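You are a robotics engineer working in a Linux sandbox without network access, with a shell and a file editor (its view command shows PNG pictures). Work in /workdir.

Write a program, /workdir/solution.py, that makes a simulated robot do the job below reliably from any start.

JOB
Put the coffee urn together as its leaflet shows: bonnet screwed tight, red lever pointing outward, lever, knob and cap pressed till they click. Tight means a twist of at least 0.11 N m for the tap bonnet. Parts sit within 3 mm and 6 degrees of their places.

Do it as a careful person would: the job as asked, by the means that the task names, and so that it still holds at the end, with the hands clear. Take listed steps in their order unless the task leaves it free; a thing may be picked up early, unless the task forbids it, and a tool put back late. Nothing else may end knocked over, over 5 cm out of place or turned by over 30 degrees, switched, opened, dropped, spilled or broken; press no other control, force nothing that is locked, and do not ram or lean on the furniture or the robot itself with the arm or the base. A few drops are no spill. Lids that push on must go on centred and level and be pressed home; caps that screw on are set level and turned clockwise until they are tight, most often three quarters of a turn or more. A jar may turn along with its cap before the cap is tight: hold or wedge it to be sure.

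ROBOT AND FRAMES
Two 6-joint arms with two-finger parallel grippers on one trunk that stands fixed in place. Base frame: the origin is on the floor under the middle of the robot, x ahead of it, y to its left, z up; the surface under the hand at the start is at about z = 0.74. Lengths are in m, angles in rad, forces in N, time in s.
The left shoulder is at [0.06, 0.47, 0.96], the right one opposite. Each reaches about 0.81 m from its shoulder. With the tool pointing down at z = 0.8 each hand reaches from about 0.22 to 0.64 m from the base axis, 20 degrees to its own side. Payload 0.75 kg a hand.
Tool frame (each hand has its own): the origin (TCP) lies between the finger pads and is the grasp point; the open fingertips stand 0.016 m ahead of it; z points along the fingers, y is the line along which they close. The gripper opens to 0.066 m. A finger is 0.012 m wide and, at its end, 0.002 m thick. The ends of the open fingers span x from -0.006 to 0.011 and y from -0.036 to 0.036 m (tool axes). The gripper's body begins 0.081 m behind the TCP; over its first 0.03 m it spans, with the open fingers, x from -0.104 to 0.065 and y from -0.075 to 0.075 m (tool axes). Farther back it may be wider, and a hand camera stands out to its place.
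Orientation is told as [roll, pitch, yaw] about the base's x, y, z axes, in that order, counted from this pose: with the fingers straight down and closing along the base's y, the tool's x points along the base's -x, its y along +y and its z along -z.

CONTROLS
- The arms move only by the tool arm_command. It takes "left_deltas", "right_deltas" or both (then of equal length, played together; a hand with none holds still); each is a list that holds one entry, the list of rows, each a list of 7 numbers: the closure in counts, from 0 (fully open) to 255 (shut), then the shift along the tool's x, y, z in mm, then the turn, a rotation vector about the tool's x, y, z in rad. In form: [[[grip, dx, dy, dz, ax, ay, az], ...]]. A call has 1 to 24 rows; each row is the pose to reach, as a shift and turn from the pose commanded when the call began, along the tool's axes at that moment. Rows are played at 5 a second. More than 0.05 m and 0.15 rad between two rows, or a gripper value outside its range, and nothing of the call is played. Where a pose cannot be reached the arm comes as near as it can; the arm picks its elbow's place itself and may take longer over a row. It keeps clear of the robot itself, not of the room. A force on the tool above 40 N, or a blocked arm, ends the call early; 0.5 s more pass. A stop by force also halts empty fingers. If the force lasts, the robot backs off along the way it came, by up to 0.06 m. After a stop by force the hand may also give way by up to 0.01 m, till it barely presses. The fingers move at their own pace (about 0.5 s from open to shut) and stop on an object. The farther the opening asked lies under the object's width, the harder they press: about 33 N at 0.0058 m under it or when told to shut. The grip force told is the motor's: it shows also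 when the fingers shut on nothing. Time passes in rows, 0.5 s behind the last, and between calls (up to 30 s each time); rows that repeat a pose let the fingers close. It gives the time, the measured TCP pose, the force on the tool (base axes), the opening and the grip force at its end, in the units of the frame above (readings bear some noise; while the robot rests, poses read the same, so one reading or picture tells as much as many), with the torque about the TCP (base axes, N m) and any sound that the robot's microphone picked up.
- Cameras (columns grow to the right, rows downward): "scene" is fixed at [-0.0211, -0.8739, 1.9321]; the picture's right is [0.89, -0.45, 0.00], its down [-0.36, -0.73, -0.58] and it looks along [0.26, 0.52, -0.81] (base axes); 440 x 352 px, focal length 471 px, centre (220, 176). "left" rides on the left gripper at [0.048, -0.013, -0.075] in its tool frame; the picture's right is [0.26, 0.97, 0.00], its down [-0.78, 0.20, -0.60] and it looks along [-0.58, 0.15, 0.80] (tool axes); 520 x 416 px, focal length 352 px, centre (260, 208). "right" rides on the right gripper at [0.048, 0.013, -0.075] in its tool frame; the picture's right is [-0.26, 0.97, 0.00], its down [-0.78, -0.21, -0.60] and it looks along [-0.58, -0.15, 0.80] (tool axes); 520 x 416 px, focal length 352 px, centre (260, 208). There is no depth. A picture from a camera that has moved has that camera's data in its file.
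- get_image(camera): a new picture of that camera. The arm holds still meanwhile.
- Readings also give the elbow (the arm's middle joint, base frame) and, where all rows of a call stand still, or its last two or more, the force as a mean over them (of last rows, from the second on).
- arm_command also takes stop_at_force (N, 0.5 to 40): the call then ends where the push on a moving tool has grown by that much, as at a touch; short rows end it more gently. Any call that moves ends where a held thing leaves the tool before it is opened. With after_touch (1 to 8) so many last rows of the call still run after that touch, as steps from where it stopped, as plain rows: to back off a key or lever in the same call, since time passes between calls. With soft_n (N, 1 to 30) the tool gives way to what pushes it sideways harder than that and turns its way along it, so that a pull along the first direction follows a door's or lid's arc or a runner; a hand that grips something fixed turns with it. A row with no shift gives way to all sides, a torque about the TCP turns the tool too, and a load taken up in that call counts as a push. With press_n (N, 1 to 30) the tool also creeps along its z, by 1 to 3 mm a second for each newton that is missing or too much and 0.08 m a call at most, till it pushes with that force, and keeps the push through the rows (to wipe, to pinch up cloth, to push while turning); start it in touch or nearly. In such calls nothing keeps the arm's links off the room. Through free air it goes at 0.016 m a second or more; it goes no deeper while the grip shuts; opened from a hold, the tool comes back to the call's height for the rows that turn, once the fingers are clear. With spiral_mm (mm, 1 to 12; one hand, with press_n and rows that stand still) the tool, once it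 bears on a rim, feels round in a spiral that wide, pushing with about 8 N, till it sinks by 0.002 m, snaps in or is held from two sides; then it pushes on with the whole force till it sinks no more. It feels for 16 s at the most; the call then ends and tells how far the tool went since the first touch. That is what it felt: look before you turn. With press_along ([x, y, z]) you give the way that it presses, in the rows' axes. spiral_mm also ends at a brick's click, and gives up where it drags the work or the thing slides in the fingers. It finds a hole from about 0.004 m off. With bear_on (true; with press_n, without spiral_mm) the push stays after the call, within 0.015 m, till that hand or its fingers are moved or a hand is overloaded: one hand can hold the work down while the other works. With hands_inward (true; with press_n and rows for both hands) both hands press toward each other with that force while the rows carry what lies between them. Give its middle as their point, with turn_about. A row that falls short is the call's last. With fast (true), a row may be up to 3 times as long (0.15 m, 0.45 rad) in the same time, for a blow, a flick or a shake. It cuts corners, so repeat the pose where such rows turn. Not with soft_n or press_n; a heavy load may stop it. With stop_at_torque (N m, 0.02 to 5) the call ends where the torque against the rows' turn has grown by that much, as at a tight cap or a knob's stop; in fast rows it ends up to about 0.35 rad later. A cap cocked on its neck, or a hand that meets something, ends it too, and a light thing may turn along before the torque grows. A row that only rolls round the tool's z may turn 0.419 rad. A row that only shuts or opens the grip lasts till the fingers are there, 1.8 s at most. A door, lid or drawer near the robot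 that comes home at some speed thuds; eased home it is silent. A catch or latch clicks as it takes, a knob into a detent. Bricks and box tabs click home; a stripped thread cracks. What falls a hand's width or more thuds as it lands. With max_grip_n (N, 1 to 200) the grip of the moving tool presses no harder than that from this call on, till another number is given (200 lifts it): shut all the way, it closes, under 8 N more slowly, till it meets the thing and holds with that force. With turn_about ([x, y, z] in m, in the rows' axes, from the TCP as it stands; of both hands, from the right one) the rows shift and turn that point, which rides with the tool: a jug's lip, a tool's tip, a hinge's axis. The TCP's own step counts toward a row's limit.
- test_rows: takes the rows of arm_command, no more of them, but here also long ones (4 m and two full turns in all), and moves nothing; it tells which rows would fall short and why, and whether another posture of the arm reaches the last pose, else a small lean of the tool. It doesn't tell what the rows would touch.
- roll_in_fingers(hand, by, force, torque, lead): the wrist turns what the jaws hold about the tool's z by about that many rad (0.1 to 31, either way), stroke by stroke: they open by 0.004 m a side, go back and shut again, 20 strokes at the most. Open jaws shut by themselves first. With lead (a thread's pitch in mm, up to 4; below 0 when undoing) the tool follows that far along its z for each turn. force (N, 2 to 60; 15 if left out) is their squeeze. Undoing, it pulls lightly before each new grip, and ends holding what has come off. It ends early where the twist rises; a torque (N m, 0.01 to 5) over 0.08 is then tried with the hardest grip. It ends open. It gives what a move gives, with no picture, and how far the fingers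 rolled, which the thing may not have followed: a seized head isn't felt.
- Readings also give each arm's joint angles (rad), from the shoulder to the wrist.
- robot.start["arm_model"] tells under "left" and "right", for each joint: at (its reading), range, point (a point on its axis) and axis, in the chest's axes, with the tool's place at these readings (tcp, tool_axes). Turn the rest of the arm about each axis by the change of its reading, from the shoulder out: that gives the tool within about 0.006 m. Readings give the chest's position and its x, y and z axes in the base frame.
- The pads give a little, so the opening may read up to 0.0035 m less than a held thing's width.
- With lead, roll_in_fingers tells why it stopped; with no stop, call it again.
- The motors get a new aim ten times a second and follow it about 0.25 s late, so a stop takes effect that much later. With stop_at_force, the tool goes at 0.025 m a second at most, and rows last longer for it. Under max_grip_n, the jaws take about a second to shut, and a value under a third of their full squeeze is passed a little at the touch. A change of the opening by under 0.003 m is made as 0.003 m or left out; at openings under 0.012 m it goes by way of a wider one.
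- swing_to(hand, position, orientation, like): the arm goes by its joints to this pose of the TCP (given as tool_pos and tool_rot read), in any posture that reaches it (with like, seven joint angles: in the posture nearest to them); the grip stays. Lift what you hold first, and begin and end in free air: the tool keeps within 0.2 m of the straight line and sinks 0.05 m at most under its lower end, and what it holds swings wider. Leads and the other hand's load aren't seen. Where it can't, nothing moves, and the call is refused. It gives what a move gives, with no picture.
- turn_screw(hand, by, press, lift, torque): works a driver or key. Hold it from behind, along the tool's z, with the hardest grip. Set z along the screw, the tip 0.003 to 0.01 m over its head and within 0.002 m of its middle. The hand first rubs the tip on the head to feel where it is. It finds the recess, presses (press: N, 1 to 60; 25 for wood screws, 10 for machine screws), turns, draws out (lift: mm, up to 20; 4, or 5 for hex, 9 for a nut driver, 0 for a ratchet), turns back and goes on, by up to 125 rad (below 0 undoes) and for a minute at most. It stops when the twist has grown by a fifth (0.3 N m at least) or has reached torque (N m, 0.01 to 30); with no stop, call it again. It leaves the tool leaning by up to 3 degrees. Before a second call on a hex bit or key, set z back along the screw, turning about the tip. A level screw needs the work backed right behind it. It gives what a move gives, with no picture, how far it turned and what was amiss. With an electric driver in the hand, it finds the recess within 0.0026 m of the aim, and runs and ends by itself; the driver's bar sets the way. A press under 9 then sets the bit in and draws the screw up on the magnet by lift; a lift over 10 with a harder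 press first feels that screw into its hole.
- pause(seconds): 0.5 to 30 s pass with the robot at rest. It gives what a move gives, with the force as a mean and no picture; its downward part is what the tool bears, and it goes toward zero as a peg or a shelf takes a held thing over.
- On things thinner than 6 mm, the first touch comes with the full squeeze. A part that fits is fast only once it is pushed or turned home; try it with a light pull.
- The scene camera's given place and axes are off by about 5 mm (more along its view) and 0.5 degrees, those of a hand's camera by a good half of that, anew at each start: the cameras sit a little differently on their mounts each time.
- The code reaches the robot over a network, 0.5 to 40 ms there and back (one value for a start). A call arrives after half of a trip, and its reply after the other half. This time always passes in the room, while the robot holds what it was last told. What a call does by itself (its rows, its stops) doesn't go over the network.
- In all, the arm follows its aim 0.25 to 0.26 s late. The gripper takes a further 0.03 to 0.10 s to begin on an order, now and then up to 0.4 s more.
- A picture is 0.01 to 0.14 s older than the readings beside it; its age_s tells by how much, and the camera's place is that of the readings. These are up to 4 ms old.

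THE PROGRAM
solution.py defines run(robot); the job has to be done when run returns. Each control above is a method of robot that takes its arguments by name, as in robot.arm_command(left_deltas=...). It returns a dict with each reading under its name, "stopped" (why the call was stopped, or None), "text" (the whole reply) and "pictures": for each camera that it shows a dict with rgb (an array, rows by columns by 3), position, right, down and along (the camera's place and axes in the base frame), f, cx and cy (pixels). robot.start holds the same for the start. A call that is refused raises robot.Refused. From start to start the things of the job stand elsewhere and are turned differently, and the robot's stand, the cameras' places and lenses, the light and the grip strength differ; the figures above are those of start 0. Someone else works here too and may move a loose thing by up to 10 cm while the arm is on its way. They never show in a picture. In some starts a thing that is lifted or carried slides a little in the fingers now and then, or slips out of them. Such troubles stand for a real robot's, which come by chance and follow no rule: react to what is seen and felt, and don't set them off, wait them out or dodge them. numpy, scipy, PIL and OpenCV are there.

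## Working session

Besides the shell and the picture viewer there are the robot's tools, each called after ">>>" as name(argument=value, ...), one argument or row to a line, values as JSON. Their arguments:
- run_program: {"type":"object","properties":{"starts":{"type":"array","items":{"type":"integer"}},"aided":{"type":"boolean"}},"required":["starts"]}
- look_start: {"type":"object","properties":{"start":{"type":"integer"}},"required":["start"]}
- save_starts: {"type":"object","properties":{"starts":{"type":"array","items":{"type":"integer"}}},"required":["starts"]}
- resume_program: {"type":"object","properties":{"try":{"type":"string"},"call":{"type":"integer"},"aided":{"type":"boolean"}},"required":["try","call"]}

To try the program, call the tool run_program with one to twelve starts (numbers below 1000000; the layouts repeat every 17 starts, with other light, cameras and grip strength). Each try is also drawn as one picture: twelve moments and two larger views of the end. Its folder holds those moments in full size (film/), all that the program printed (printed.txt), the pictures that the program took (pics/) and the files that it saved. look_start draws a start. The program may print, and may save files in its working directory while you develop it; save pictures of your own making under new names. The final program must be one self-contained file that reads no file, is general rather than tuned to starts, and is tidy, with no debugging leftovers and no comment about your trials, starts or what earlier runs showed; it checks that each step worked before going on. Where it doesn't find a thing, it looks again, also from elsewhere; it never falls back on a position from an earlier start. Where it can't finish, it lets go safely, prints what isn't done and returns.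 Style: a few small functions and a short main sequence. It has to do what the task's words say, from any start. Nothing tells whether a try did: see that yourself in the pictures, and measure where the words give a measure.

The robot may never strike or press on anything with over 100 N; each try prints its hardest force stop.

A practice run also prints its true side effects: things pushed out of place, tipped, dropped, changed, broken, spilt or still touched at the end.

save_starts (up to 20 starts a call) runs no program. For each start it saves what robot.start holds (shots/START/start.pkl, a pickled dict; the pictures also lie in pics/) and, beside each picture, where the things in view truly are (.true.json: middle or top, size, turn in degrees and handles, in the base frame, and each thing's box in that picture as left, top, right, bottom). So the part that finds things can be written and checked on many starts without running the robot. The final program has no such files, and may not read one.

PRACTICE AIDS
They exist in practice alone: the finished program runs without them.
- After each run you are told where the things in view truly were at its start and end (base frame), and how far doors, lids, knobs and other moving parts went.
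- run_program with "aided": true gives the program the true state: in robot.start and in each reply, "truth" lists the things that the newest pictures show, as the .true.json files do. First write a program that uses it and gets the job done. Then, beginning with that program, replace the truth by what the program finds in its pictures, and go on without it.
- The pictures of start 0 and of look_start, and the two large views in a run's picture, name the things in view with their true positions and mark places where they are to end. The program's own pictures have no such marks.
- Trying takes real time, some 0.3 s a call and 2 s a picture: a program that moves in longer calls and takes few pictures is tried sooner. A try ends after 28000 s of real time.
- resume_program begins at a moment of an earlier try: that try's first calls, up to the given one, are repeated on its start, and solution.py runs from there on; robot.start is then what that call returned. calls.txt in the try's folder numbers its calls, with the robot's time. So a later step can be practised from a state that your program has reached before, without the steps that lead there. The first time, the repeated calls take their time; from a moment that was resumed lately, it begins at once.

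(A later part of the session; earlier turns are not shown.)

```bash
cd /workdir; cat src/f_find.py src/g_cell.py
```

```text
# ----------------------------------------------------------------- finding

STEEL, BLACK = (-0.1, 0.06, 0.08), (-1.3, 0.1, 0.06)
RED, RUST, CLEAR = (-1.0, 0.06, 1.1), (-1.3, -0.24, 0.83), (-0.1, 0.1, -0.02)
# Points of each part (mm) with the tints that show there. The parts are looked for in this order.
MARKS = {
    "lid": {(0, 0, 30): (-2.2, 0.22, 0.02), (0, 50, 15): STEEL, (0, -50, 15): STEEL},
    "basket": {(0, 30, 25): STEEL, (0, -30, 25): STEEL},
    "spreader": {(0, 35, 3): STEEL, (0, -35, 3): STEEL},
    "pump": {(0, 0, 5): STEEL},
    "lever": {(0, 0, 14): RED, (32, 0, 14): RED},
    "seal": {(0, 0, 6): RUST, (0, 0, 20): RUST},
    "bonnet": {(0, 0, 14): BLACK},
    "plunger": {(0, 0, 14): STEEL, (0, 0, 52): BLACK},
    "cap": {(0, 0, 9): STEEL},
    "spring": {(0, 0, 8): (-0.7, 0.12, 0.06)},
    "knob": {(0, 0, 15): CLEAR},
    "tube": {(0, 0, height): (-0.3, 0.14, -0.03) for height in (40, 70, 100)},
}
GRID = 0.0025


class Search:
    """Looks for parts in a set of views. What has been found hides its pixels from later searches."""

    def __init__(self, views, trays, known=(), doubts=()):
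        self.views, self.trays, self.doubts = views, trays, doubts
        self.tints = [cv2.blur(view.tints(), (4, 4)) for view in views]
        self.edges = [self.edge_maps(view) for view in views]
        self.open = [view.clear.copy() for view in views]
        for body in known:
            self.explain(body)

    @staticmethod
    def edge_maps(view):
        """For eight directions, how clearly an edge runs near each pixel."""
        pixels = np.dstack(np.meshgrid(np.arange(view.rgb.shape[1]), np.arange(view.rgb.shape[0])))
        strengths = [view.edge_strength(pixels, rot_z(k * np.pi / 8)[:2, 0]) for k in range(8)]
        return np.array([cv2.dilate((s / (s + 4)).astype(np.float32), np.ones((3, 3))) for s in strengths])

    def explain(self, body):
        for view, mask in zip(self.views, self.open):
            for name, solid, frame in body.solids(SHAPES):
                points = frame.out(solid.outline(frame.into(view.camera.p), 0.005)[:, :3])
                if name != "tube" and view.camera.into(points)[:, 2].min() > 0.02:
                    for part in np.array_split(view.pixels(points[np.argsort(points[:, 2])]), 2 if name == "pump" else 1):
                        cv2.fillConvexPoly(mask, cv2.convexHull(part.round().astype(np.int32)), 0)

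    def colour_match(self, marks, attitude, places):
        """For each view and place: whether the marks are in view, and how well their colours agree."""
        points = places[:, None] + attitude.out(np.array(list(marks)) * MM)
        wanted = np.array(list(marks.values()))
        leeway = [0.6, 0.08, 0.035] + np.abs(wanted[:, 2:]) * [0, 0.1, 0.2]
        shown, match = [], []
        for view, tints, mask in zip(self.views, self.tints, self.open):
            pixels = view.pixels(points)
            shown.append(sample(mask, pixels).all((1, 2)))
            match.append(np.exp(-0.3 * (((sample(tints, pixels) - wanted) / leeway)**2).sum(2)).mean(1))
        return np.array(shown), np.array(match)

    def edge_match(self, body, shifts):
        """For each view and each small shift of the body: how much of its outline is in view, and how well it shows."""
        shown, match = np.zeros((2, len(self.views), len(shifts)))
        for k, (view, maps, mask) in enumerate(zip(self.views, self.edges, self.open)):
            points, tangents = body.edges(view, gap=5)
            pixels, normals = view.normals(points, tangents)
            if view.shows(pixels).any():
                some = slice(None, None, 1 + len(points) // 80)
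                u, v = np.clip(view.pixels(points[some] + shifts[:, None]).round().astype(int), 0, np.array(mask.shape[::-1]) - 1).T
                direction = np.round(bearing(normals[some].T) / np.pi * 8).astype(int)[:, None] % 8
                shown[k], match[k] = mask[v, u].mean(0), (mask[v, u] * maps[direction, v, u]).sum(0) / (mask[v, u].sum(0) + 3)
        return shown, match

    def best(self, body, attitudes, places, marks=None):
        """The score and pose of the likeliest place and attitude for the body."""
        trials = []
        for attitude in attitudes:
            colour = np.ones(len(places))
            if marks:
                colour = pooled(*self.colour_match(marks, attitude, places))
            for tile in tiles(places, colour > 0.35):
                trials.append((colour[tile].max(), attitude, places[tile], colour[tile]))
        scores = [(0.0, None)]
        for _, attitude, spots, colour in sorted(trials, key=lambda trial: -trial[0])[:250]:
            body.pose = attitude + spots.mean(0)
            score = pooled(*self.edge_match(body, spots - spots.mean(0))) * np.sqrt(colour)
            score -= 0.05 * sum(norm((spots - place)[:, :2]) < 0.025 for name, place in self.doubts if name == body.name)
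            scores.append((score.max(), attitude + spots[score.argmax()]))
        return max(scores, key=lambda entry: entry[0])

    def part(self, name, low, high, kinds):
        body, propped = Body(name, Pose()), UP * (0.008 if name == "spreader" else 0)
        poses = [pose + propped for kind in kinds for pose in attitudes(name, kind)]
        score, body.pose = self.best(body, poses, ground(self.trays, low, high, GRID), MARKS[name])
        return score, body

    def part_at(self, name, pose):
        body = Body(name, pose)
        shifts = np.mgrid[-4:5, -4:5, :1].reshape(3, -1).T * 2 * MM
        score, body.pose = self.best(body, [pose + -body.middle], body.middle + shifts)
        return score, body

    def urn(self, pieces, low, high):
        pot = Body("pot", Pose())
        score, pose = self.best(pot, [Pose()], ground([], low, high, GRID)[::2])
        urn = Body("urn", pose, pieces)
        turns = [Pose(R=rot_z(yaw)) for yaw in np.radians(np.arange(120, 240, 1.5))]
        second, urn.pose = self.best(urn.only(("tap", "gauge")), turns, pose.p[None])
        return min(score, second), urn


def pooled(shown, match):
    """The mean over the views that show a place, with a little doubt where these are few."""
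    return (shown * match).sum(0) / (shown.sum(0) + 0.4)


def tiles(places, chosen):
    """The indices of the chosen places, in groups that lie close together."""
    index = np.flatnonzero(chosen)
    keys = (places[index, :2] // 0.05) @ [1, 1000]
    return [index[keys == key] for key in np.unique(keys)]


# ------------------------------------------------------------------- scene

PARKED = (0.27, 0.42, 1.08, -0.8, 0.5)
SURVEY = [(0.38, 0.16, 1.03, -2.0, -0.5), (0.28, 0.20, 1.03, -0.3, -0.4), (0.32, 0.04, 1.03, 1.2, -0.3), (0.50, 0.10, 1.03, 1.6, -0.5),
          (0.50, 0.22, 1.03, 1.4, -0.4), (0.36, 0.25, 1.02, 0.9, 0.2), (0.43, 0.46, 1.01, 0.3, -0.4), (0.52, 0.39, 1.02, -1.1, -0.4),
          (0.25, 0.52, 1.02, -1.5, -0.4), (0.33, 0.28, 1.02, -0.9, 0.15)]
HALVES = {"right": ((0.18, -0.7), (0.74, 0.06)), "left": ((0.18, -0.06), (0.74, 0.66))}
LEFT_TRAY_PARTS = ("lid", "spreader", "knob")
TUBE_HOLDER = np.array([35, -85, 4]) * MM


def station(arm, x, y, z, heading=0.0, tilt=0.0):
    """A pose given for the left arm, mirrored for the right one."""
    return hand_pose((x, arm.side * y, z), arm.side * heading, tilt)


class Cell:
    """The two arms and what is known about the things on the table."""

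    def __init__(self, robot):
        self.arms = [Arm(robot, "right"), Arm(robot, "left")]
        self.bodies = {}
        self.pieces = {piece: Pose() for piece in ("pot", "handles", "tap", "gauge")}
        self.surveys = 0
        self.job = None  # the part that is on its way to the urn or has not passed its check there yet
        self.put_aside = None  # the part that was last put down for another try
        self.doubts = []  # names of parts and places at which they have been tried for

    @property
    def urn(self):
        return self.bodies["urn"]

    @property
    def things(self):
        return list(self.bodies.values())

    def other(self, arm):
        return self.arms[arm is self.arms[0]]

    def obstacles(self, arm):
        return Obstacles([body for body in self.things if body is not arm.held])

    def travel(self, arm, goal, posture):
        """Takes the hand to its goal, in a posture like the one in which it is going to work."""
        other, end = self.other(arm), arm.joints(goal, posture)
        if not (arm.steadying or other.steadying):
            self.park(other)
            if norm((goal.p - self.urn.pose.p)[:2]) < 0.22 < norm((arm.pose.p - self.urn.pose.p)[:2]):
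                self.go(arm, raised(arm, end, np.clip(1.02 - goal.p[2], 0.02, 0.1)))
                self.watch(other)
        self.go(arm, end)

    def go(self, arm, end):
        for q in way_to(arm, end, self.obstacles(arm)):
            arm.swing(q)

    def park(self, arm):
        goal = station(arm, *PARKED)
        if norm(arm.pose.p - goal.p) > 0.03:
            self.go(arm, arm.joints(goal))

    def watch(self, arm):
        """Makes sure, with the parked hand's camera, that the urn still stands in its place."""
        arm.open()
        urn = self.urn.only(self.pieces)
        guesses = [(urn.pose, spread(sideways, 4 * MM, 0.01, 0.05), handicap) for sideways, handicap in ((6 * MM, 0), (40 * MM, 0.1))]
        refit_among(urn, [arm.look()], [], guesses)
        if norm(urn.pose.p - self.urn.pose.p) > 0.028:
            raise Trouble("the urn has been moved")

    def reachable(self, arm, pose, posture):
        q = arm.joints(pose, posture)
        return joint_room(q) > 0 and np.abs(q - posture).max() < 1.2 and self.obstacles(arm).room(arm, q, arm.width) > 1.5


def survey(arm, offset):
    """Looks over the arm's half of the table and calibrates the arm on the way. Returns the views and the tray."""
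    views = []
    arm.open()
    for x, y, z, heading, tilt in SURVEY:
        arm.swing(arm.joints(station(arm, x, y, z, heading + offset, tilt)))
        views.append(arm.look())
    arm.swing(arm.joints(station(arm, *PARKED)))
    calibrate_mount(arm, views)
    calibrate_colour(arm, views)
    for view in views:
        view.place()
        view.mask_fingers()
    return views, Body(f"{arm.name} tray", calibrate_arm(arm, views))


def confirm_part(name, searches, poses):
    """The part, if it shows clearly in one of these poses."""
    found = [searches["left" if pose.p[1] > 0 else "right"].part_at(name, pose) for pose in poses]
    return max([(0.36, None), *found], key=lambda entry: entry[0])[1]


def find_part(name, searches):
    """Looks where the part belongs first. Another place or a lying part has to match clearly better."""
    near, far = ("left", "right") if name in LEFT_TRAY_PARTS else ("right", "left")
    standing, fallen = ["standing"], ["lying", "inverted"]
    best = 0.12, None
    for side, kinds, handicap in ((near, standing, 0), (near, fallen, 0.06), (far, standing, 0.04), (far, fallen, 0.08)):
        if best[0] < 0.4:
            score, body = searches[side].part(name, *HALVES[side], kinds)
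            best = max(best, (score - handicap, body), key=lambda entry: entry[0])
    return best[1]


def find_things(cell, views, trays):
    """Finds the urn, then the loose parts that are where they are expected, then the others."""
    expected = {name: [cell.bodies[name].pose] if name in cell.bodies else [] for name in MARKS}
    expected["tube"].append(Pose(trays[0].pose.out(TUBE_HOLDER)))
    everywhere = views["right"] + views["left"]
    score, urn = Search(everywhere, trays).urn(cell.pieces, (0.33, -0.25), (0.7, 0.25))
    if score < 0.2:
        raise Trouble("the urn is not in view")
    cell.bodies = {body.name: body for body in (*trays, urn)}
    searches = {side: Search(views[side], trays, [urn], cell.doubts) for side in views}
    for everywhere_else, name in itertools.product((False, True), MARKS):
        if name not in cell.pieces and name not in cell.bodies:
            part = find_part(name, searches) if everywhere_else else confirm_part(name, searches, expected[name])
            if part:
                cell.bodies[name] = part
                for search in searches.values():
                    search.explain(part)
    for part in cell.things[3:]:
        close = sorted(everywhere, key=lambda view: norm(view.camera.p - part.pose.p) + (not view.shows(view.pixels(part.pose.p))))
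        locate(part, close[:3], cell.things, 2 * MM)


def locate(part, views, others, leeway):
    """Refits a loose part. Unless it looks clearly askew, it is taken to rest as it was thought to."""
    turn = 0.1 if part.name == "lever" or part.fallen else 0.01
    lean = 0.1 if part.name == "lever" else 0.01
    steady, askew, far = spread(leeway, 0.5 * leeway, lean, turn), spread(leeway, 0.7 * leeway, 0.1, turn), spread(2.5 * leeway, 2 * leeway, lean, turn)
    refit_among(part, views, others, [(part.pose, steady, 0), (part.pose, askew, 0.05), (part.pose, far, 0.05)])


def take_stock(cell):
    """Surveys the whole table, each time from somewhat other angles."""
    offset, views, trays = 0.25 * np.sin(2 * cell.surveys), {}, []
    cell.surveys += 1
    for arm in cell.arms:
        views[arm.name], tray = survey(arm, offset)
        trays.append(tray)
    find_things(cell, views, trays)
```

```bash
cd /workdir; cat src/h_moves.py
```

```text
# ------------------------------------------------------------------- moves

FAINT, PLAIN = 0.28, 0.42  # outlines that show this well may be, or surely are, the thing sought


def aside(cell, arm, hand, posture):
    """Hand poses to both sides of this one, as far as the arm can take them."""
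    poses = []
    for sign in (1, -1):
        tries = [hand + sign * sideways * hand.R[:, 1] for sideways in (0.03, 0.02, 0.01)]
        poses.append(next((pose for pose in tries if cell.reachable(arm, pose, posture)), hand))
    return poses


def clarity(body, views, others):
    """How well the body shows, with allowance for the faint outline of glass."""
    return match(body, views, others) * {"knob": 1.6, "tube": 1.2}.get(body.name, 1)


def expect(body, views, others, least=FAINT):
    if clarity(body, views, others) < least:
        raise Trouble(f"the {body.name} is not where it was")


def vantage(cell, arms, point, distance):
    """The handiest arm and hand pose whose camera sees the point from this distance, between the fingertips."""
    obstacles, found = Obstacles(cell.things), []
    for arm, heading, tilt in itertools.product(arms, HEADINGS, (0, 0.3, 0.5)):
        hand = hand_pose(point, heading, tilt) @ Pose(-arm.mount.out(distance * np.array([0, -0.15, 1])))
        sight = np.linspace((hand @ arm.mount).p, point, 12)[:-3]
        found.append((strain(arm, [hand], 0.066, obstacles) + tilt + 3 * (obstacles.distance(sight).min() < 0), arm, hand))
    cost, arm, hand = min(found, key=lambda entry: entry[0])
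    if cost == np.inf:
        raise Trouble("no camera gets near enough")
    return arm, hand


def look_around(cell, arm, hand, posture):
    """Two views, from both sides of this pose."""
    arm.open()
    first, second = aside(cell, arm, hand, posture)
    cell.travel(arm, first, posture)
    view = arm.look()
    arm.glide(second)
    return [view, arm.look()]


def examine(cell, part):
    """Looks closely at a loose part to tell which way up it rests. Returns how well it shows."""
    middle = part.middle
    arm, hand = vantage(cell, cell.arms, middle, 0.15 + 0.8 * SHAPES[part.name][0].top)
    views = look_around(cell, arm, hand, arm.joints(hand))
    spot, doubt = ground(cell.things, middle, middle + 0.001, 1)[0], spread(5 * MM, 2.5 * MM, 0.06, 0.12)
    guesses = [(pose + spot, doubt, 0) for kind in ("standing", "lying", "inverted") for pose in attitudes(part.name, kind)]
    refit_among(part, views, cell.things, [(part.pose, doubt, 0), *guesses], convincing=1)
    return clarity(part, views, cell.things)


def grip(arm, part, fit):
    arm.close(fit.squeeze)
    if not (0.6 if part.name in ("seal", "spring") else 0.85) * fit.width - 2 < arm.width / MM < fit.width + 3:
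        arm.open(opening(fit))
        raise Trouble(f"the fingers missed the {part.name}")
    arm.held, arm.in_hand, arm.taken_from, arm.clicked = part, arm.pose.inv() @ part.pose, part.pose, False
    arm.in_hand.p[1] -= arm.in_hand.out(np.array([fit.offset, 0, fit.hold]) * MM)[1]


def release(arm, width):
    arm.held = None
    arm.open(width)
    arm.glide(stand_off(arm.pose))


def pick(cell, part, route):
    """Looks at the part from two places on the way down, grips it and lifts it."""
    arm, views = route.arm, []

    def look(leeway, least):
        views.append(arm.look())
        locate(part, views, cell.things, leeway)
        expect(part, views[-1:], cell.things, least)
        return part.pose @ route.grasp

    arm.open(opening(route.fit))
    hand = part.pose @ route.grasp
    posture = arm.joints(hand)
    above = behind(hand) if cell.reachable(arm, behind(hand), posture) else stand_off(hand)
    cell.travel(arm, max(aside(cell, arm, above, posture), key=lambda pose: norm(pose.p - above.p)), posture)
    hand = look(3 * MM, 0.8 * FAINT)
    arm.glide(stand_off(hand, 0.9), stand_off(hand, 0.3))
    arm.settle(look(1.5 * MM, 0.65 * FAINT), 0.0012)
    grip(arm, part, route.fit)
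    arm.glide(arm.pose + 0.04 * UP)


def check_hold(arm, view, others=()):
    """Finds how the held part sits between the fingers, where it may have slid or swung."""
    part, tool = arm.held, arm.pose
    if part.name == "spring":  # its coils give no clear outline between the fingers
        return
    across, closing, along = tool.R.T
    swing = np.r_[np.cross(closing, part.pose.p - tool.out(FINGERTIP - [0, 0, 0.004])), closing]
    narrow = spread(0.4 * MM, MM, 0.005, 0.05) + scatter(0.015 * swing, np.r_[MM * closing, 0, 0, 0])
    wide = narrow + scatter(0.08 * swing, np.r_[3 * MM * across, 0, 0, 0], np.r_[3 * MM * along, 0, 0, 0])
    if part.name == "seal":
        part.pinch = closing @ part.pose.R * np.sqrt(max(0, 0.95 - arm.width / (FITS["seal"].width * MM)))
    refit_among(part, [view], others, [(part.pose, narrow, 0), (part.pose, wide, 0.05)])
    arm.in_hand, part.pinch = tool.inv() @ part.pose, np.zeros(3)


def scatter(*twists):
    return sum(np.outer(twist, twist) for twist in twists)


def lower(arm, goal, step=0.003):
    """Lowers the hand toward its goal until something stops it."""
    heights = [arm.pose.p[2] - goal.p[2]]
    while heights[-1] > 0.001 and (len(heights) < 3 or heights[-3] - heights[-1] > 0.5 * step):
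        arm.glide(goal + max(heights[-1] - step, 0) * UP)
        heights.append(arm.pose.p[2] - goal.p[2])


def push(arm, goal, force):
    """Bears down with this force at the fingertips, keeping the hand above its goal."""
    hand = goal + max(arm.pose.p[2] - goal.p[2] - 0.0015, 0) * UP
    q = arm.joints(hand, arm.q)
    aim = arm.order(q, arm.joints(hand + -0.003 * UP, q) - q, np.r_[force, np.cross(hand.R @ FINGERTIP, force)])
    arm.play([(arm.aim + aim) / 2, aim, aim])


def drive(arm, goal, most, brace=np.zeros(3), creep=0.007):
    """Pushes toward the goal, harder while nothing gives, until a click or the force `most`, or until the hand creeps aside.
    Hard pushes lean along `brace`."""
    force, correction, start = 2.0, np.zeros(3), arm.pose.p
    for _ in range(40):
        if arm.clicked or arm.reply["stopped"] or arm.pose.p[2] < goal.p[2] + 0.001 or norm((arm.pose.p - start)[:2]) > creep:
            break
        before = arm.pose.p[2]
        push(arm, goal + correction, -force * UP + 0.45 * max(force - 8, 0) * brace)
        gained = (before - arm.pose.p[2]) / MM
        if force >= most and gained < 0.7:
            break
        force = np.clip(force + max(3 - 1.5 * gained, -3), 0, most)
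        correction = 0.7 * correction + 0.5 * (goal.p - arm.pose.p) * [1, 1, 0]
    arm.ease()


def set_down(cell, arm, rest):
    """Puts the held part on the table in this pose."""
    cell.travel(arm, (rest + 0.04 * UP) @ arm.in_hand.inv(), arm.joints(rest @ arm.in_hand.inv()))
    check_hold(arm, arm.look())
    arm.settle((rest + 0.006 * UP) @ arm.in_hand.inv())
    lower(arm, (rest + -0.004 * UP) @ arm.in_hand.inv())
    arm.ease()
    arm.held.pose = rest + (arm.held.pose.p - rest.p) * [1, 1, 0]
    release(arm, arm.width + 0.017)


def set_aside(cell, arm):
    """Puts the held part on the handiest free spot, the same way up as it was taken."""
    part, obstacles = arm.held, cell.obstacles(arm)
    arm.glide(arm.pose_at(raised(arm, arm.q, max(0.02, TABLE + FITS[part.name].arrive * MM - part.pose.p[2]))))

    def cost(rest):
        hand = rest @ arm.in_hand.inv() + 0.003 * UP
        return strain(arm, [hand, *lifting(hand)], arm.width + 0.017, obstacles)

    poses = [resting(part.name, rot_z(yaw) @ arm.taken_from.R) for yaw in HEADINGS]
    rests = [pose + spot for spot in itertools.islice(free_spots(part, cell.urn, cell.things), 12) for pose in poses]
    if not rests or cost(min(rests, key=cost)) == np.inf:
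        raise Trouble(f"there is no place for the {part.name}")
    set_down(cell, arm, min(rests, key=cost))
    cell.job, cell.put_aside = None, part


def scout(cell, arm, hand, posture, guides, parts=()):
    """Measures the urn and some of its pieces from a little behind this pose of the hand. Returns these pieces, the rest and the views."""
    urn = cell.urn
    arm.open()
    poses = [back(hand, share) for share in (1, 1.4, 1.9, 2.5, 0) for back in (behind, stand_off)]
    hand = next((pose for pose in poses if cell.reachable(arm, pose, posture)), None)
    if hand is None:
        raise Trouble(f"the {arm.name} arm cannot look at the urn")
    views = look_around(cell, arm, hand, posture)
    urn.covariance = spread(4.5 * MM, 2.5 * MM, 0.003, 0.015)
    refit(urn, views, parts)
    expect(urn, views, parts)
    site, rest = urn.only(guides), urn.only(set(urn.pieces) - set(guides))
    site.covariance = spread(2.5 * MM, 2 * MM, 0.0005, 0.0005)
    refit(site, views, [rest, *parts])
    return site, rest, views


def fingertips_on(cell, arms, point):
    """The handiest arm and pose for bearing down on a point with the fingertips. The pose is None where there is none."""
    obstacles = Obstacles([body for body in cell.things if all(body is not arm.held for arm in arms)])

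    def cost(arm, hand):
        stretched = np.exp((JOINT_LOW[2] - arm.joints(hand)[2]) / 0.3)
        return strain(arm, [hand + 0.004 * UP, stand_off(hand)], 0.016, obstacles) + 2 * (hand.lean - np.pi)**2 + 5 * stretched

    hands = [hand_pose(point, heading, tilt) @ Pose((-0.007, 0, -0.016)) for heading in HEADINGS for tilt in np.arange(0.15, 1, 0.15)]
    arm, hand = min(itertools.product(arms, hands), key=lambda way: cost(*way))
    return arm, hand if cost(arm, hand) < np.inf else None


@contextlib.contextmanager
def steadied(cell, arm):
    """Keeps the urn from tipping: this hand bears on the handle opposite the gauge. Gives the force that the gauge can then take."""
    urn, before = cell.urn, cell.urn.pose
    _, hand = fingertips_on(cell, [arm], before.out(HANDLE))
    if hand is None:
        yield 19
        return
    arm.steadying = True
    try:
        scout(cell, arm, hand, arm.joints(hand), ("pot",))
        hand = urn.pose @ before.inv() @ hand
        arm.open(0.016)
        arm.glide(hand + 0.008 * UP)
        lower(arm, hand + -0.008 * UP)
        for force in (5, 10):
            push(arm, hand + -0.008 * UP, -force * UP)
        yield 30
    finally:
        urn.pose, arm.steadying = before, False
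        arm.ease()
        arm.glide(arm.pose + 0.01 * UP, stand_off(arm.pose))
        cell.park(arm)
```

```bash
cd /workdir; cat src/i_steps.py src/j_main.py; cat dev/mk.sh
```

```text
# ------------------------------------------------------------------- steps

class Job:
    """A part on its way to its place, which is measured by the arm that takes it there."""

    def __init__(self, cell, part, route):
        self.cell, self.part, self.route = cell, part, route
        self.name, self.arm, self.fit = part.name, route.arm, FITS[part.name]
        self.engaged, self.fastened, self.twists = False, False, []
        self.site = self.rest = self.posture = None

    def measure(self, part_is_there):
        """Looks at the part's place from both sides. Returns the views."""
        fit, self.site = self.fit, self.cell.urn
        self.posture = self.arm.joints(self.place(fit.seat + fit.drop) @ self.route.grasp)
        top = max(frame.p[2] + solid.top for _, solid, frame in self.site.only(fit.guides).solids(SHAPES))
        height, parts = (top - TABLE) / MM - fit.hold, []
        if part_is_there:
            self.part.pose = self.place(fit.seat)
            height, parts = max(height, fit.seat), [self.part]
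        hand, posture = self.place(height) @ self.route.grasp, self.posture
        if part_is_there and self.name == "lid":  # from close by, the lid would hide the whole pot
            hand = vantage(self.cell, [self.arm], self.place(200).p, 0.22)[1]
            posture = self.arm.joints(hand)
        self.site, self.rest, views = scout(self.cell, self.arm, hand, posture, fit.guides, parts)
        return views

    def place(self, height):
        return self.site.pose @ self.fit.at(height) @ self.route.turn

    def hand(self, height):
        return self.place(height) @ self.arm.in_hand.inv()

    @property
    def height(self):
        return self.site.pose.into(self.part.pose.p)[2] / MM

    @property
    def deepest(self):
        return self.hand(self.fit.seat + self.fit.drop - (6 if self.name in CLICKING else 4))

    @property
    def brace(self):
        """A push on the tap leans toward the pot, so that the urn stays on its feet."""
        return -self.site.pose.R[:, 0] * (self.fit.site == TAP)

    @property
    def error(self):
        """The part's largest error as a share of what the leaflet allows."""
        error = self.place(self.fit.seat).inv() @ self.part.pose
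        return max(norm(error.p) / 0.003, max(error.lean, abs(error.yaw) * self.fit.keyed) / np.radians(6))

    def glance(self, view):
        self.site.covariance = spread(1.2 * MM, 0.8 * MM, 0.0005, 0.0005)
        refit(self.site, [view], [self.rest, self.part])


def bring(job):
    """Carries the part over its place and makes sure that the hand can go on from there."""
    arm, others = job.arm, [job.site, job.rest]
    job.cell.travel(arm, job.hand(job.fit.arrive), job.posture)
    check_hold(arm, arm.look(), others)
    q = arm.joints(job.hand(job.fit.seat + job.fit.drop), arm.q)
    if joint_room(q) < -0.05 or Obstacles(others).room(arm, q, arm.width) < 0.3:
        raise Trouble(f"the {job.name} has shifted in the fingers")


def engage(job):
    """Lowers the part into its place. Where it catches, the hand looks again, then tries around that place."""
    arm, fit, measured = job.arm, job.fit, job.site.pose
    for attempt in range(8):
        arm.settle(job.hand(fit.entry + 6))
        if attempt < 2 and job.name != "pump":  # the pump does not stand out against the inside of the pot
            view = arm.look()
            check_hold(arm, view, [job.site, job.rest])
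            if fit.site != POT or job.name == "knob":
                job.glance(view)
            measured = job.site.pose
        elif attempt:
            job.site.pose = measured + fit.search * MM * rot_z(attempt * np.pi / 3)[:, 0]
        arm.settle(job.hand(fit.entry + 3))
        lower(arm, job.deepest)
        job.engaged = job.height < fit.entry + (3 if job.name == "seal" else -3)
        if job.engaged:
            return
    raise Trouble(f"the {job.name} does not go in")


def set_on_thread(job):
    """Makes sure that the bonnet rests level on its thread, and not on the plunger's collar just above it."""
    arm, thread = job.arm, job.fit.seat + job.fit.drop
    for _ in range(7):
        if job.height < thread + 3.5 and job.part.pose.lean < 0.08:
            return
        arm.settle(job.hand(thread + 10))
        check_hold(arm, arm.look(), [job.site, job.rest])
        arm.settle(job.hand(thread + 7))
        lower(arm, job.deepest)
    raise Trouble("the bonnet does not get down to its thread")


def stroke(job, hand, start, end, press):
    """Turns the hand about the part's axis. Returns the twist against it, from the motors' torque and the wrist's lag."""
    arm, q, aims = job.arm, job.arm.q, []
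    for angle in np.linspace(start, end, 9)[1:]:
        before, q = q, arm.joints(hand.turned(angle, job.place(0).p), q)
        aims.append(arm.order(q, q - before, np.r_[-press * UP, 0, 0, 0]))
    arm.play(aims + aims[-1:] * 3)
    arm.check()
    lag = wrap(arm.pose.yaw - hand.yaw - end)
    return (arm.reply[f"{arm.name}_wrist_torque"][2] + JOINT_STIFFNESS[5] * lag) / 2


def follow(job, height):
    """Looks how far the bonnet has come down and where the urn has crept meanwhile. Returns whether the bonnet stands straight."""
    part, urn = job.part, job.cell.urn
    part.pose, part.covariance = job.place(height), spread(2 * MM, MM, 0.003, 0.003)
    if refit(part, [job.arm.look()], [job.site, job.rest]) < 0.36:
        return False
    creep = (part.pose.p - job.place(job.height).p) * [1, 1, 0]
    sideways = creep @ urn.pose.R[:, 1]
    for body in (job.site, job.rest, urn):
        body.pose = body.pose.turned(0.7 * sideways / (TAP[0] * MM), job.place(0).p) + creep
    return True


def screw(job):
    """Turns the bonnet clockwise, stroke by stroke, until it is down and twice takes well over the twist that was asked."""
    set_on_thread(job)
    arm, fit, start, height, blocked = job.arm, job.fit, 0.0, job.height, []
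    hand = job.hand(height)
    for _ in range(36):
        job.twists.append(stroke(job, hand, start, -SCREW_STROKE, 5 if height > fit.seat + 4 else 1))
        fingers_slid = arm.width / MM < fit.width - 2
        blocked.append(fingers_slid or job.twists[-1] > np.median(job.twists[:20]) + 1.4 * TIGHT)
        job.fastened = height < fit.seat + 2.5 and sum(blocked[-5:]) >= 2
        arm.ease()
        if job.fastened:
            return
        arm.held, start = None, SCREW_STROKE
        arm.open(opening(fit))
        stroke(job, hand, -SCREW_STROKE, start, 0)
        if not follow(job, height):
            return
        height = max(fit.seat, (height + job.height) / 2)
        hand = job.place(height) @ job.route.grasp
        arm.settle(hand.turned(start, job.place(0).p), 0.0012)
        grip(arm, job.part, fit)


def push_home(job):
    arm, cell = job.arm, job.cell
    if job.name == "seal":
        with steadied(cell, cell.other(arm)) as most:
            arm.close(30)
            drive(arm, job.deepest, min(most, job.fit.press))
    elif not job.fastened and job.name != "spring":
        drive(arm, job.deepest, job.fit.press, job.brace)
    job.fastened |= arm.clicked
    if arm.width > 0.003 and (job.fit.site == GAUGE or job.fit.keyed):
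        arm.settle(job.hand(job.height), 0.0012)


def secure(job):
    """Brings an engaged part home and lets go of it."""
    try:
        (screw if job.name == "bonnet" else push_home)(job)
    finally:
        release(job.arm, opening(job.fit))


def tamp(job, force):
    """Presses on the part's top with the fingertips until it clicks."""
    cell, part, top = job.cell, job.part, UP * SHAPES[job.name][0].top
    arm, hand = fingertips_on(cell, [job.arm] if job.fit.site == GAUGE else cell.arms, part.pose.out(top))
    if hand is None:
        raise Trouble(f"the {job.name} cannot be pressed")
    before = part.pose
    site, rest, views = scout(cell, arm, hand, arm.joints(hand), job.fit.guides, [part])
    part.pose, part.covariance = site.pose @ job.site.pose.inv() @ before, spread(MM, MM, 0.01, 0.02)
    refit(part, views, [site, rest])
    hand, arm.clicked = hand + (part.pose.out(top) - before.out(top)), False
    arm.open(0.004)
    arm.glide(stand_off(hand, 0.6))
    arm.settle(hand + 0.005 * UP)
    with steadied(cell, cell.other(arm)) if job.fit.site == GAUGE else contextlib.nullcontext(force) as most:
        lower(arm, hand + -0.008 * UP)
        drive(arm, hand + -0.008 * UP, min(force, most), job.brace, creep=0.0042)
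        job.fastened = arm.clicked
        arm.glide(arm.pose + 0.01 * UP, stand_off(hand))


def find_on_urn(job):
    """Measures the part where it was left, be it home, high or askew. Returns whether it is there at all."""
    part, fit = job.part, job.fit
    job.cell.bodies[job.name] = part
    views = job.measure(part_is_there=True)
    seat, askew = job.place(fit.seat), spread(1.5 * MM, 3 * MM, 0.06, 0.15)
    cocked = [(fit.seat + 2, 0.2), (fit.entry - 4, 0.2), (fit.entry - 4, 0.45)]
    guesses = [(seat, spread(0.5 * MM, 1.5 * MM, 0.01, 0.08), 0)]
    guesses += [(job.place(height), askew, 0.05) for height in np.arange(fit.seat + 3, fit.entry + 4, 8)]
    guesses += [(job.place(height) @ Pose(R=rot(lean * rot_z(heading)[:, 0])), askew, 0.1) for height, lean in cocked for heading in HEADINGS[::4]]
    guesses += [(seat @ Pose(R=rot_z(yaw)), askew, 0.05) for yaw in HEADINGS[1:] if fit.keyed]
    refit_among(part, views, [job.site, job.rest], guesses)
    return clarity(part, views, [job.site, job.rest]) > FAINT


def grip_again(job):
    """Takes hold of a part that does not sit right, and sets it in anew unless it is stuck in its place."""
    arm, part, width = job.arm, job.part, opening(job.fit)
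    hand = part.pose @ job.route.grasp
    if strain(arm, [hand], width, job.cell.obstacles(arm)) == np.inf:
        hand = Pose(hand.out(FINGERTIP), (job.place(0) @ job.route.grasp).R) @ Pose(-FINGERTIP)
    entered = job.height < job.fit.entry - 1
    stuck = job.fastened or entered and (job.name == "bonnet" or job.name == "seal" and part.pose.lean < 0.12)
    arm.open(width)
    job.cell.travel(arm, stand_off(hand), job.posture)
    arm.settle(hand, 0.0012)
    grip(arm, part, job.fit)
    if not stuck:
        engage(job)


def fetch(cell, part):
    """Takes a loose part to its place, by way of a spot on the table where it needs another grip."""
    cell.bodies[part.name], cell.job = part, None
    for _ in range(8):
        route, fallen = plan(cell.arms, part, cell.urn, cell.things), part.fallen
        if not route.spot:
            break
        pick(cell, part, route)
        set_down(cell, route.arm, route.spot)
        if fallen and examine(cell, part) < FAINT:
            raise Trouble(f"the {part.name} has rolled away")
    else:
        raise Trouble(f"the {part.name} cannot be brought into a good grip")
    job = Job(cell, part, route)
    job.measure(part_is_there=False)
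    pick(cell, part, route)
    cell.job = job
    bring(job)
    engage(job)


def find_again(cell, name):
    """After a mishap: the part where it lies loose, or None when it is on the urn."""
    best, parts, job = (FAINT, None), (cell.put_aside, cell.bodies.get(name)), cell.job
    if job and job.engaged and find_on_urn(job):
        return None
    cell.put_aside = None
    for part in parts:
        if part and part.name == name and best[0] < PLAIN:
            cell.bodies[name] = part
            cell.doubts.append((name, part.middle))
            best = max(best, (examine(cell, part), part), key=lambda entry: entry[0])
    if best[0] < PLAIN and job and not job.engaged and find_on_urn(job):
        return None
    if best[1] is None:
        raise Trouble(f"the {name} was not found")
    return best[1]


def fit_part(cell, name, again):
    part = find_again(cell, name) if again or name not in cell.bodies else cell.bodies[name]
    if part:
        fetch(cell, part)
        secure(cell.job)
    job = cell.job
    for attempt in range(5):
        if not find_on_urn(job):
            raise Trouble(f"the {name} is not on the urn")
        loose = name in (*CLICKING, "bonnet") and not job.fastened
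        if job.error < (1 if attempt else 0.85) and not loose:
            cell.pieces[name], cell.job = job.fit.at(job.fit.seat), None
            del cell.bodies[name]
            return
        if loose and name in CLICKING and job.error < 1.7 and attempt % 2 == 0:
            tamp(job, 22 + 2 * attempt)
        else:
            grip_again(job)
            secure(job)
    raise Trouble(f"the {name} does not sit right")


# -------------------------------------------------------------------- main

def clear_hands(cell):
    """Puts down what is still held and takes both arms out of the way."""
    for arm in cell.arms:
        arm.ease()
        if arm.held:
            set_aside(cell, arm)
        elif arm.pose.p[2] < TABLE + 0.25:
            arm.glide(stand_off(arm.pose))
    for arm in cell.arms:
        cell.park(arm)


def let_go(arm):
    """The last resort for a part that cannot be put aside: the hand lowers it where it is."""
    with contextlib.suppress(Trouble, arm.robot.Refused):
        lower(arm, arm.pose + (TABLE - arm.held.pose.p[2]) * UP)
    if arm.held:
        release(arm, arm.width + 0.017)


def run(robot):
    cell, todo, troubles = Cell(robot), list(FITS), 0
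    stocked = False
    while todo and troubles < 8:
        try:
            if not stocked:
                clear_hands(cell)
                take_stock(cell)
                stocked = True
            fit_part(cell, todo[0], again=troubles > 0)
            todo.pop(0)
            troubles = 0
        except (Trouble, robot.Refused) as trouble:
            print(f"{todo[0]}: {trouble}")
            stocked, troubles = False, troubles + 1
    try:
        clear_hands(cell)
    except (Trouble, robot.Refused) as trouble:
        print(trouble)
        for arm in cell.arms:
            if arm.held:
                let_go(arm)
    print(f"Not done: {', '.join(todo)}." if todo else "The urn is assembled.")
#!/bin/bash
# usage: mk.sh [dev tails...]
cd /workdir; cat src/*.py > solution.py; for t in "$@"; do cat dev/$t.py >> solution.py; done; python3 -m py_compile solution.py && wc -l solution.py
```

```bash
cd /workdir/dev; cat mock.py; cat hooks.py; cat tr.py
```

```text
from off import *
load('abcdefghij')
def found(s):
    cell=Cell.__new__(Cell);cell.pieces={p:Pose() for p in("pot","handles","tap","gauge")}
    cell.bodies={n:Body(n,Pose(*v),cell.pieces if n=='urn' else None) for n,v in pickle.load(open(f'/tmp/found{s}.pkl','rb')).items()}
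    return cell,0,0
class V: pass
class M(Arm):
    def __init__(s,name):
        s.name=name;s.side=1 if name=='left' else -1;s.zero=np.zeros(6);s.shift=np.zeros(3);s.held=s.in_hand=None;s.mount=nominal_mount(s.side);s.trim=np.zeros(6);s.clicked=s.steadying=False;s.grip=0;s.width=.066
        s.q=s.aim=s.joints(station(s,*PARKED));s.reply={'stopped':None,name+'_wrist_torque':[0,0,0]};s.n=0
    def order(s,q,travel=0,wrench=np.zeros(6)): return q if not wrench.any() else s.joints(s.pose_at(q)+-0.0002*UP,q)
    def go(s,q):
        if joint_room(q)<-.1: OUT.append(f'JR{joint_room(q):.2f}@{sys._getframe(3).f_code.co_name}')
        if np.abs(q-s.q).max()>.5 and sys._getframe(1).f_code.co_name=='play': OUT.append(f'JUMP@{sys._getframe(3).f_code.co_name}')
        s.q=s.aim=q
        if s.held: s.held.pose=s.pose@s.in_hand
    def play(s,aims,**k):
        s.n+=1
        for a in aims: s.go(a)
        if s.grip<255: s.width=.066*(1-s.grip/255)
        g=Obstacles([b for b in CELL.things if b is not s.held and b.name!=NOW[0]]).gaps(s,s.q,s.width,reaching_in=True)[0].min()
        if g<0 and sys._getframe(2).f_code.co_name not in ('steadied','lower','push','drive') and sys._getframe(1).f_code.co_name!='push': OUT.append(f'HIT{g*1e3:.0f}@{sys._getframe(2).f_code.co_name}')
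    def swing(s,q): s.n+=1;s.go(q)
    def close(s,f): s.grip=255;s.width=sys._getframe(1).f_locals['fit'].width*MM if sys._getframe(1).f_code.co_name=='grip' else s.width
    def look(s): LOOKS[0]+=1;v=V();v.tool=s.pose;return v
def refit(*a): return .5
def match(*a): return .5
def refit_among(*a,**k): pass
_stroke=stroke
def stroke(job,h,a,b,p): return _stroke(job,h,a,b,p)*0+.3*(len(job.twists)>5)
def follow(job,h): job.part.pose=job.place(h-2);return True
_tamp=tamp
def tamp(job,f): _tamp(job,f);job.fastened=True
def lower(arm,goal): arm.glide(goal+.004*UP)
def drive(arm,goal,most,brace=0,creep=0): push(arm,goal,-most*UP);arm.ease()
_way=way_to
def way_to(arm,goal,o):
    w=_way(arm,goal,o);WAYS.append(len(w));return w
_plan=plan
def plan(*a):
    r=_plan(*a);OUT.append(f"{NOW[0][:3]}:{r.arm.name[0]}{np.degrees(np.arctan2(-r.grasp.R[2,0],-r.grasp.R[2,2])):.0f}"+'*'*bool(r.spot)+(f'({r.cost:.1f})' if r.cost>3 else ''));return r
_ft=fingertips_on
def fingertips_on(cell,arms,p):
    arm,h=_ft(cell,arms,p);OUT.append(f"[{arm.name[0]}{180-np.degrees(h.lean):.0f} e{arm.joints(h)[2]:.1f}]" if h else '[none]');return arm,h
for s in map(int,sys.argv[1:]):
    CELL,_,_=found(s);CELL.job=CELL.put_aside=None;CELL.arms=[M('right'),M('left')];OUT=[];NOW=[0];LOOKS=[0];WAYS=[];t0=time.time()
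    for n in FITS:
        NOW[0]=n
        try: fit_part(CELL,n,False)
        except Trouble as e:
            OUT.append(f'!!{e}');CELL.job=None;CELL.bodies.pop(n);CELL.pieces[n]=FITS[n].at(FITS[n].seat)
            for a in CELL.arms: a.held=None;a.q=a.joints(station(a,*PARKED))
    clear_hands(CELL)
    print(s%17,' '.join(o for i,o in enumerate(OUT) if o!=OUT[i-1]),LOOKS,[a.n for a in CELL.arms],f'{time.time()-t0:.0f}s',flush=True)


# ===== dev hooks
import pickle, time, copy
LOG = dict(views=[], fits=[], moves=[], notes=[])
TRUTH = {}
NAMES={'coffee urn':'urn','tap plunger':'plunger','tap spring':'spring','tap bonnet':'bonnet','tap lever':'lever','gauge seal':'seal','gauge tube':'tube','gauge cap':'cap','pump tube':'pump','grounds basket':'basket','water spreader':'spreader','urn lid':'lid','sight knob':'knob'}
np.set_printoptions(precision=1, suppress=True, linewidth=200, floatmode='fixed')
def true_pose(t):
    n=t['name'];R=rot_z(np.radians(t['yaw']-90));p=np.r_[t['centre'][:2],t['foot_top_z'][0]]
    if n=='coffee urn': p=p+R@[-.027,-.026,0]
    if n=='tap lever': p=p+R@[-.0165,0,0]
    return Pose(p,R)
def plain(b): return dict(name=b.name, pose=(b.pose.p.copy(), b.pose.R.copy()), pieces={k:(v.p.copy(), v.R.copy()) for k,v in b.pieces.items()}, cov=b.covariance.copy())
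def _look(self):
    r = self.robot.get_image(camera=self.name); pic = r['pictures'][self.name]
    v = View(self, pic); v.index = len(LOG['views'])
    for t in r.get('truth') or []:
        if t['name'] in NAMES: TRUTH[NAMES[t['name']]] = dict(t, view=v.index)
    LOG['views'].append(dict(arm=self.name, q=self.q, width=self.width, f=pic['f'], cx=pic['cx'], cy=pic['cy'], t=self.reply['t'], truth=r.get('truth'),
        jpg=cv2.imencode('.png', pic['rgb'])[1]))
    return v
Arm.look = _look
_refit = refit
VERBOSE = True; SURVEYED = [0]
def refit(body, views, others=()):
    before = plain(body); p0 = body.pose; view = views[-1]
    q = _refit(body, views, others)
    import sys
    f = sys._getframe(1); tag = f.f_code.co_name
    if tag == 'refit_among': tag = sys._getframe(2).f_code.co_name + '*'
    LOG['fits'].append(dict(view=view.index, views=[v.index for v in views], tag=tag, before=before, after=plain(body), quality=q, others=[plain(o) for o in others if o is not body]))
    if VERBOSE and view.index >= SURVEYED[0]: print(f"  fit{len(LOG['fits'])-1} v{view.index} {tag} {'+'.join(list(body.pieces)[:2])} q{q:.2f} d", p0.twist_to(body.pose)*[1e3,1e3,1e3,57.3,57.3,57.3])
    return q
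_play = Arm.play
def play(self, aims, **options):
    q0 = self.q; _play(self, aims, **options); r = self.reply; n = self.name
    extra = [l for l in r['text'].split('\n') if not l.startswith(('t:', 'left_', 'right_', 'chest', 'left joints allow', 'right joints allow')) and l.strip()]
    LOG['moves'].append(dict(arm=n, q0=q0, aims=np.array(aims), q=self.q, trim=self.trim.copy(), F=r[n+'_contact_force'], T=r[n+'_wrist_torque'], t=r['t'], w=self.width, g=r[n+'_grasp_force'], extra=extra, held=self.held and self.held.name))
    extra = [l for l in extra if 'picture' not in l.lower() and not l.startswith(('truth', 'stops so far'))]
    if extra or r['stopped']: print('  TEXT', r['t'], r['stopped'], [e[:150] for e in extra[:3]])
Arm.play = play
def dump(cell):
    LOG['cal'] = {a.name: dict(zero=a.zero, shift=a.shift, mount=(a.mount.p, a.mount.R), table_colour=a.table_colour) for a in cell.arms}
    pickle.dump(LOG, open('log.pkl', 'wb'))
def force(arm): return np.array(arm.reply[arm.name+'_contact_force'])
_print, _trace = print, open('trace.txt', 'w')
def print(*a, file=None, **k): _print(*a, file=_trace, flush=True, **k)
import traceback, os
def now(cell=None): return f"t{CELL[0].arms[0].reply['t']:.0f}/{CELL[0].arms[1].reply['t']:.0f} {time.strftime('%X')}"
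CELL = []
def rel(name):
    t, u = TRUTH.get(name), TRUTH.get('urn')
    if not t or not u: return ''
    up = true_pose(u); f = FITS[name]; c = up.into(np.array(t['centre'])) * 1000 - np.r_[f.site, f.seat + SHAPES[name][0].top * 500]
    if name == 'lever': c[0] -= 16
    return f"TRUE v{t['view']} d{c} tilt {t['tilt']} yaw {wrap(np.radians(t['yaw'] - u['yaw'])) * 57.3:.0f} urn {(up.p * 1000).round()[:2]} {u['yaw']} {u['tilt']}"
def wrapped(name, after=None, before=None):
    inner = globals()[name]
    def outer(*a, **k):
        if before: before(*a, **k)
        r = inner(*a, **k)
        if after: after(r, *a, **k)
        return r
    globals()[name] = outer
def lat(job): return (job.part.pose.p - job.place(job.height).p)[:2] * 1000
def tilt_of(g): return round(np.degrees(np.arctan2(-g.R[2,0], -g.R[2,2])))
def _stock(r, cell):
    SURVEYED[0] = 0; out = []
    for n, b in cell.bodies.items():
        if n in TRUTH:
            c = b.pose.out(UP * SHAPES[n][0].top / 2 + [.016 * (n == 'lever'), 0, 0]) if n != 'urn' else b.pose.p
            e = norm((c - (TRUTH[n]['centre'] if n != 'urn' else true_pose(TRUTH[n]).p))[:2]) * 1e3
            if e > 8 or b.fallen != (TRUTH[n]['tilt'] > 50): out.append(f"{n} off {e:.0f} fallen {b.fallen} {TRUTH[n]}")
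    print('STOCK', now(), 'missing', [n for n in FITS if n not in cell.bodies and n not in cell.pieces], out)
wrapped('take_stock', _stock, lambda cell: SURVEYED.__setitem__(0, 1e9))
wrapped('clear_hands', None, lambda cell: CELL or CELL.append(cell))
wrapped('fit_part', lambda r, cell, n, again: dump(cell), lambda cell, n, again: print('==', n, now()))
wrapped('plan', lambda r, *a: print(f' route {r.arm.name} c{r.cost:.1f} tilt {tilt_of(r.grasp)}', r.spot and (r.spot.p * 1000).round()))
wrapped('grip', lambda r, arm, part, fit: print(f" grip w{arm.width * 1000:.1f} g{arm.reply[arm.name + '_grasp_force']}"))
wrapped('clarity', lambda r, b, v, o: print(f"  expect {b.name} v{v[-1].index} {r:.2f}"))
wrapped('engage', lambda r, job: print(f' engaged h{job.height:.1f} lat', lat(job)))
wrapped('lower', lambda r, arm, goal: print(f' lowered {arm.name[0]} left', (arm.pose.p - goal.p) * 1000, 'F', force(arm)))
wrapped('push', lambda r, arm, goal, F: print(f'  push {arm.name[0]} {-F[2]:.0f} left', (arm.pose.p - goal.p) * 1000, 'F', force(arm), f'w{arm.width * 1000:.1f}'))
wrapped('screw', lambda r, job: print(f' screwed h{job.height:.1f}', np.round(np.array(job.twists) * 100).astype(int), job.fastened))
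wrapped('follow', lambda r, job, h: print(f'  follow {r} h{job.height:.1f} at', job.place(0).p[:2] * 1000, rel('bonnet')[:40]))
wrapped('set_on_thread', lambda r, job: print(f' on thread h{job.height:.1f}'))
wrapped('tamp', None, lambda job, f: print(' TAMP'))
wrapped('grip_again', None, lambda job: print(' AGAIN'))
def _insp(r, job):
    e = job.place(job.fit.seat).inv() @ job.part.pose; d = job.route.turn.R @ e.p * 1000
    print(f' INSPECT {job.name} {r} {job.error:.2f} d{d} lean {np.degrees(e.lean):.1f} yaw {np.degrees(e.yaw):.0f} fast {job.fastened}', rel(job.name))
wrapped('find_on_urn', _insp)
_look2 = Arm.look; SEEN = {}
def look(self):
    v = _look2(self)
    for n, t in TRUTH.items():
        if t['view'] == v.index:
            c = np.array(t['centre']); held = any(a.held and a.held.name == n for a in CELL[0].arms)
            if n in SEEN and not held and not SEEN[n][1] and norm(c - SEEN[n][0]) > 0.005: print('  MOVED', n, f'v{SEEN[n][2]}->v{v.index}', ((c - SEEN[n][0]) * 1000).round(), 'to', (c * 1000).round(), 'tilt', t['tilt'])
            SEEN[n] = c, held, v.index
    return v
Arm.look = look
def _hold(r, arm, view, others=()):
    t = TRUTH.get(arm.held.name)
    if t and t['view'] == view.index:
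        c = arm.held.pose.out(UP * SHAPES[arm.held.name][0].top / 2 + [.016 * (arm.held.name == 'lever'), 0, 0])
        print('  hold err', (c - t['centre']) * 1000, f"lean {np.degrees(arm.held.pose.lean):.0f}/{t['tilt']} w{arm.width * 1000:.1f}")
wrapped('check_hold', _hold)
def _exam(r, cell, part):
    t = TRUTH.get(part.name, {}); c = part.pose.out(UP * SHAPES[part.name][0].top / 2 + [.016 * (part.name == 'lever'), 0, 0])
    print(f" EXAM {part.name} v{len(LOG['views']) - 1} q{r:.2f} lean {np.degrees(part.pose.lean):.0f}/{t.get('tilt')} at", (c * 1000).round(), 'err', ((c - t.get('centre', 0)) * 1000).round(), f"tv{t.get('view')}")
wrapped('examine', _exam)
_jump = Arm.jump
def jump(self, aim):
    q = self.q; _jump(self, aim)
    if np.abs(aim - q).max() > .1 or self.aim is not aim: print('  jump', self.name[0], self.aim is aim, q * 57.3, aim * 57.3, self.reply['stopped'])
Arm.jump = jump
_run = run
def run(robot):
    try: _run(robot)
    except Exception: traceback.print_exc(file=_trace); traceback.print_exc()
    print('END', now()); dump(CELL[0])
    _print(' | '.join(l.strip() for l in open('trace.txt') if not l.startswith((' ', '==', 'STOCK')))[-400:])
```

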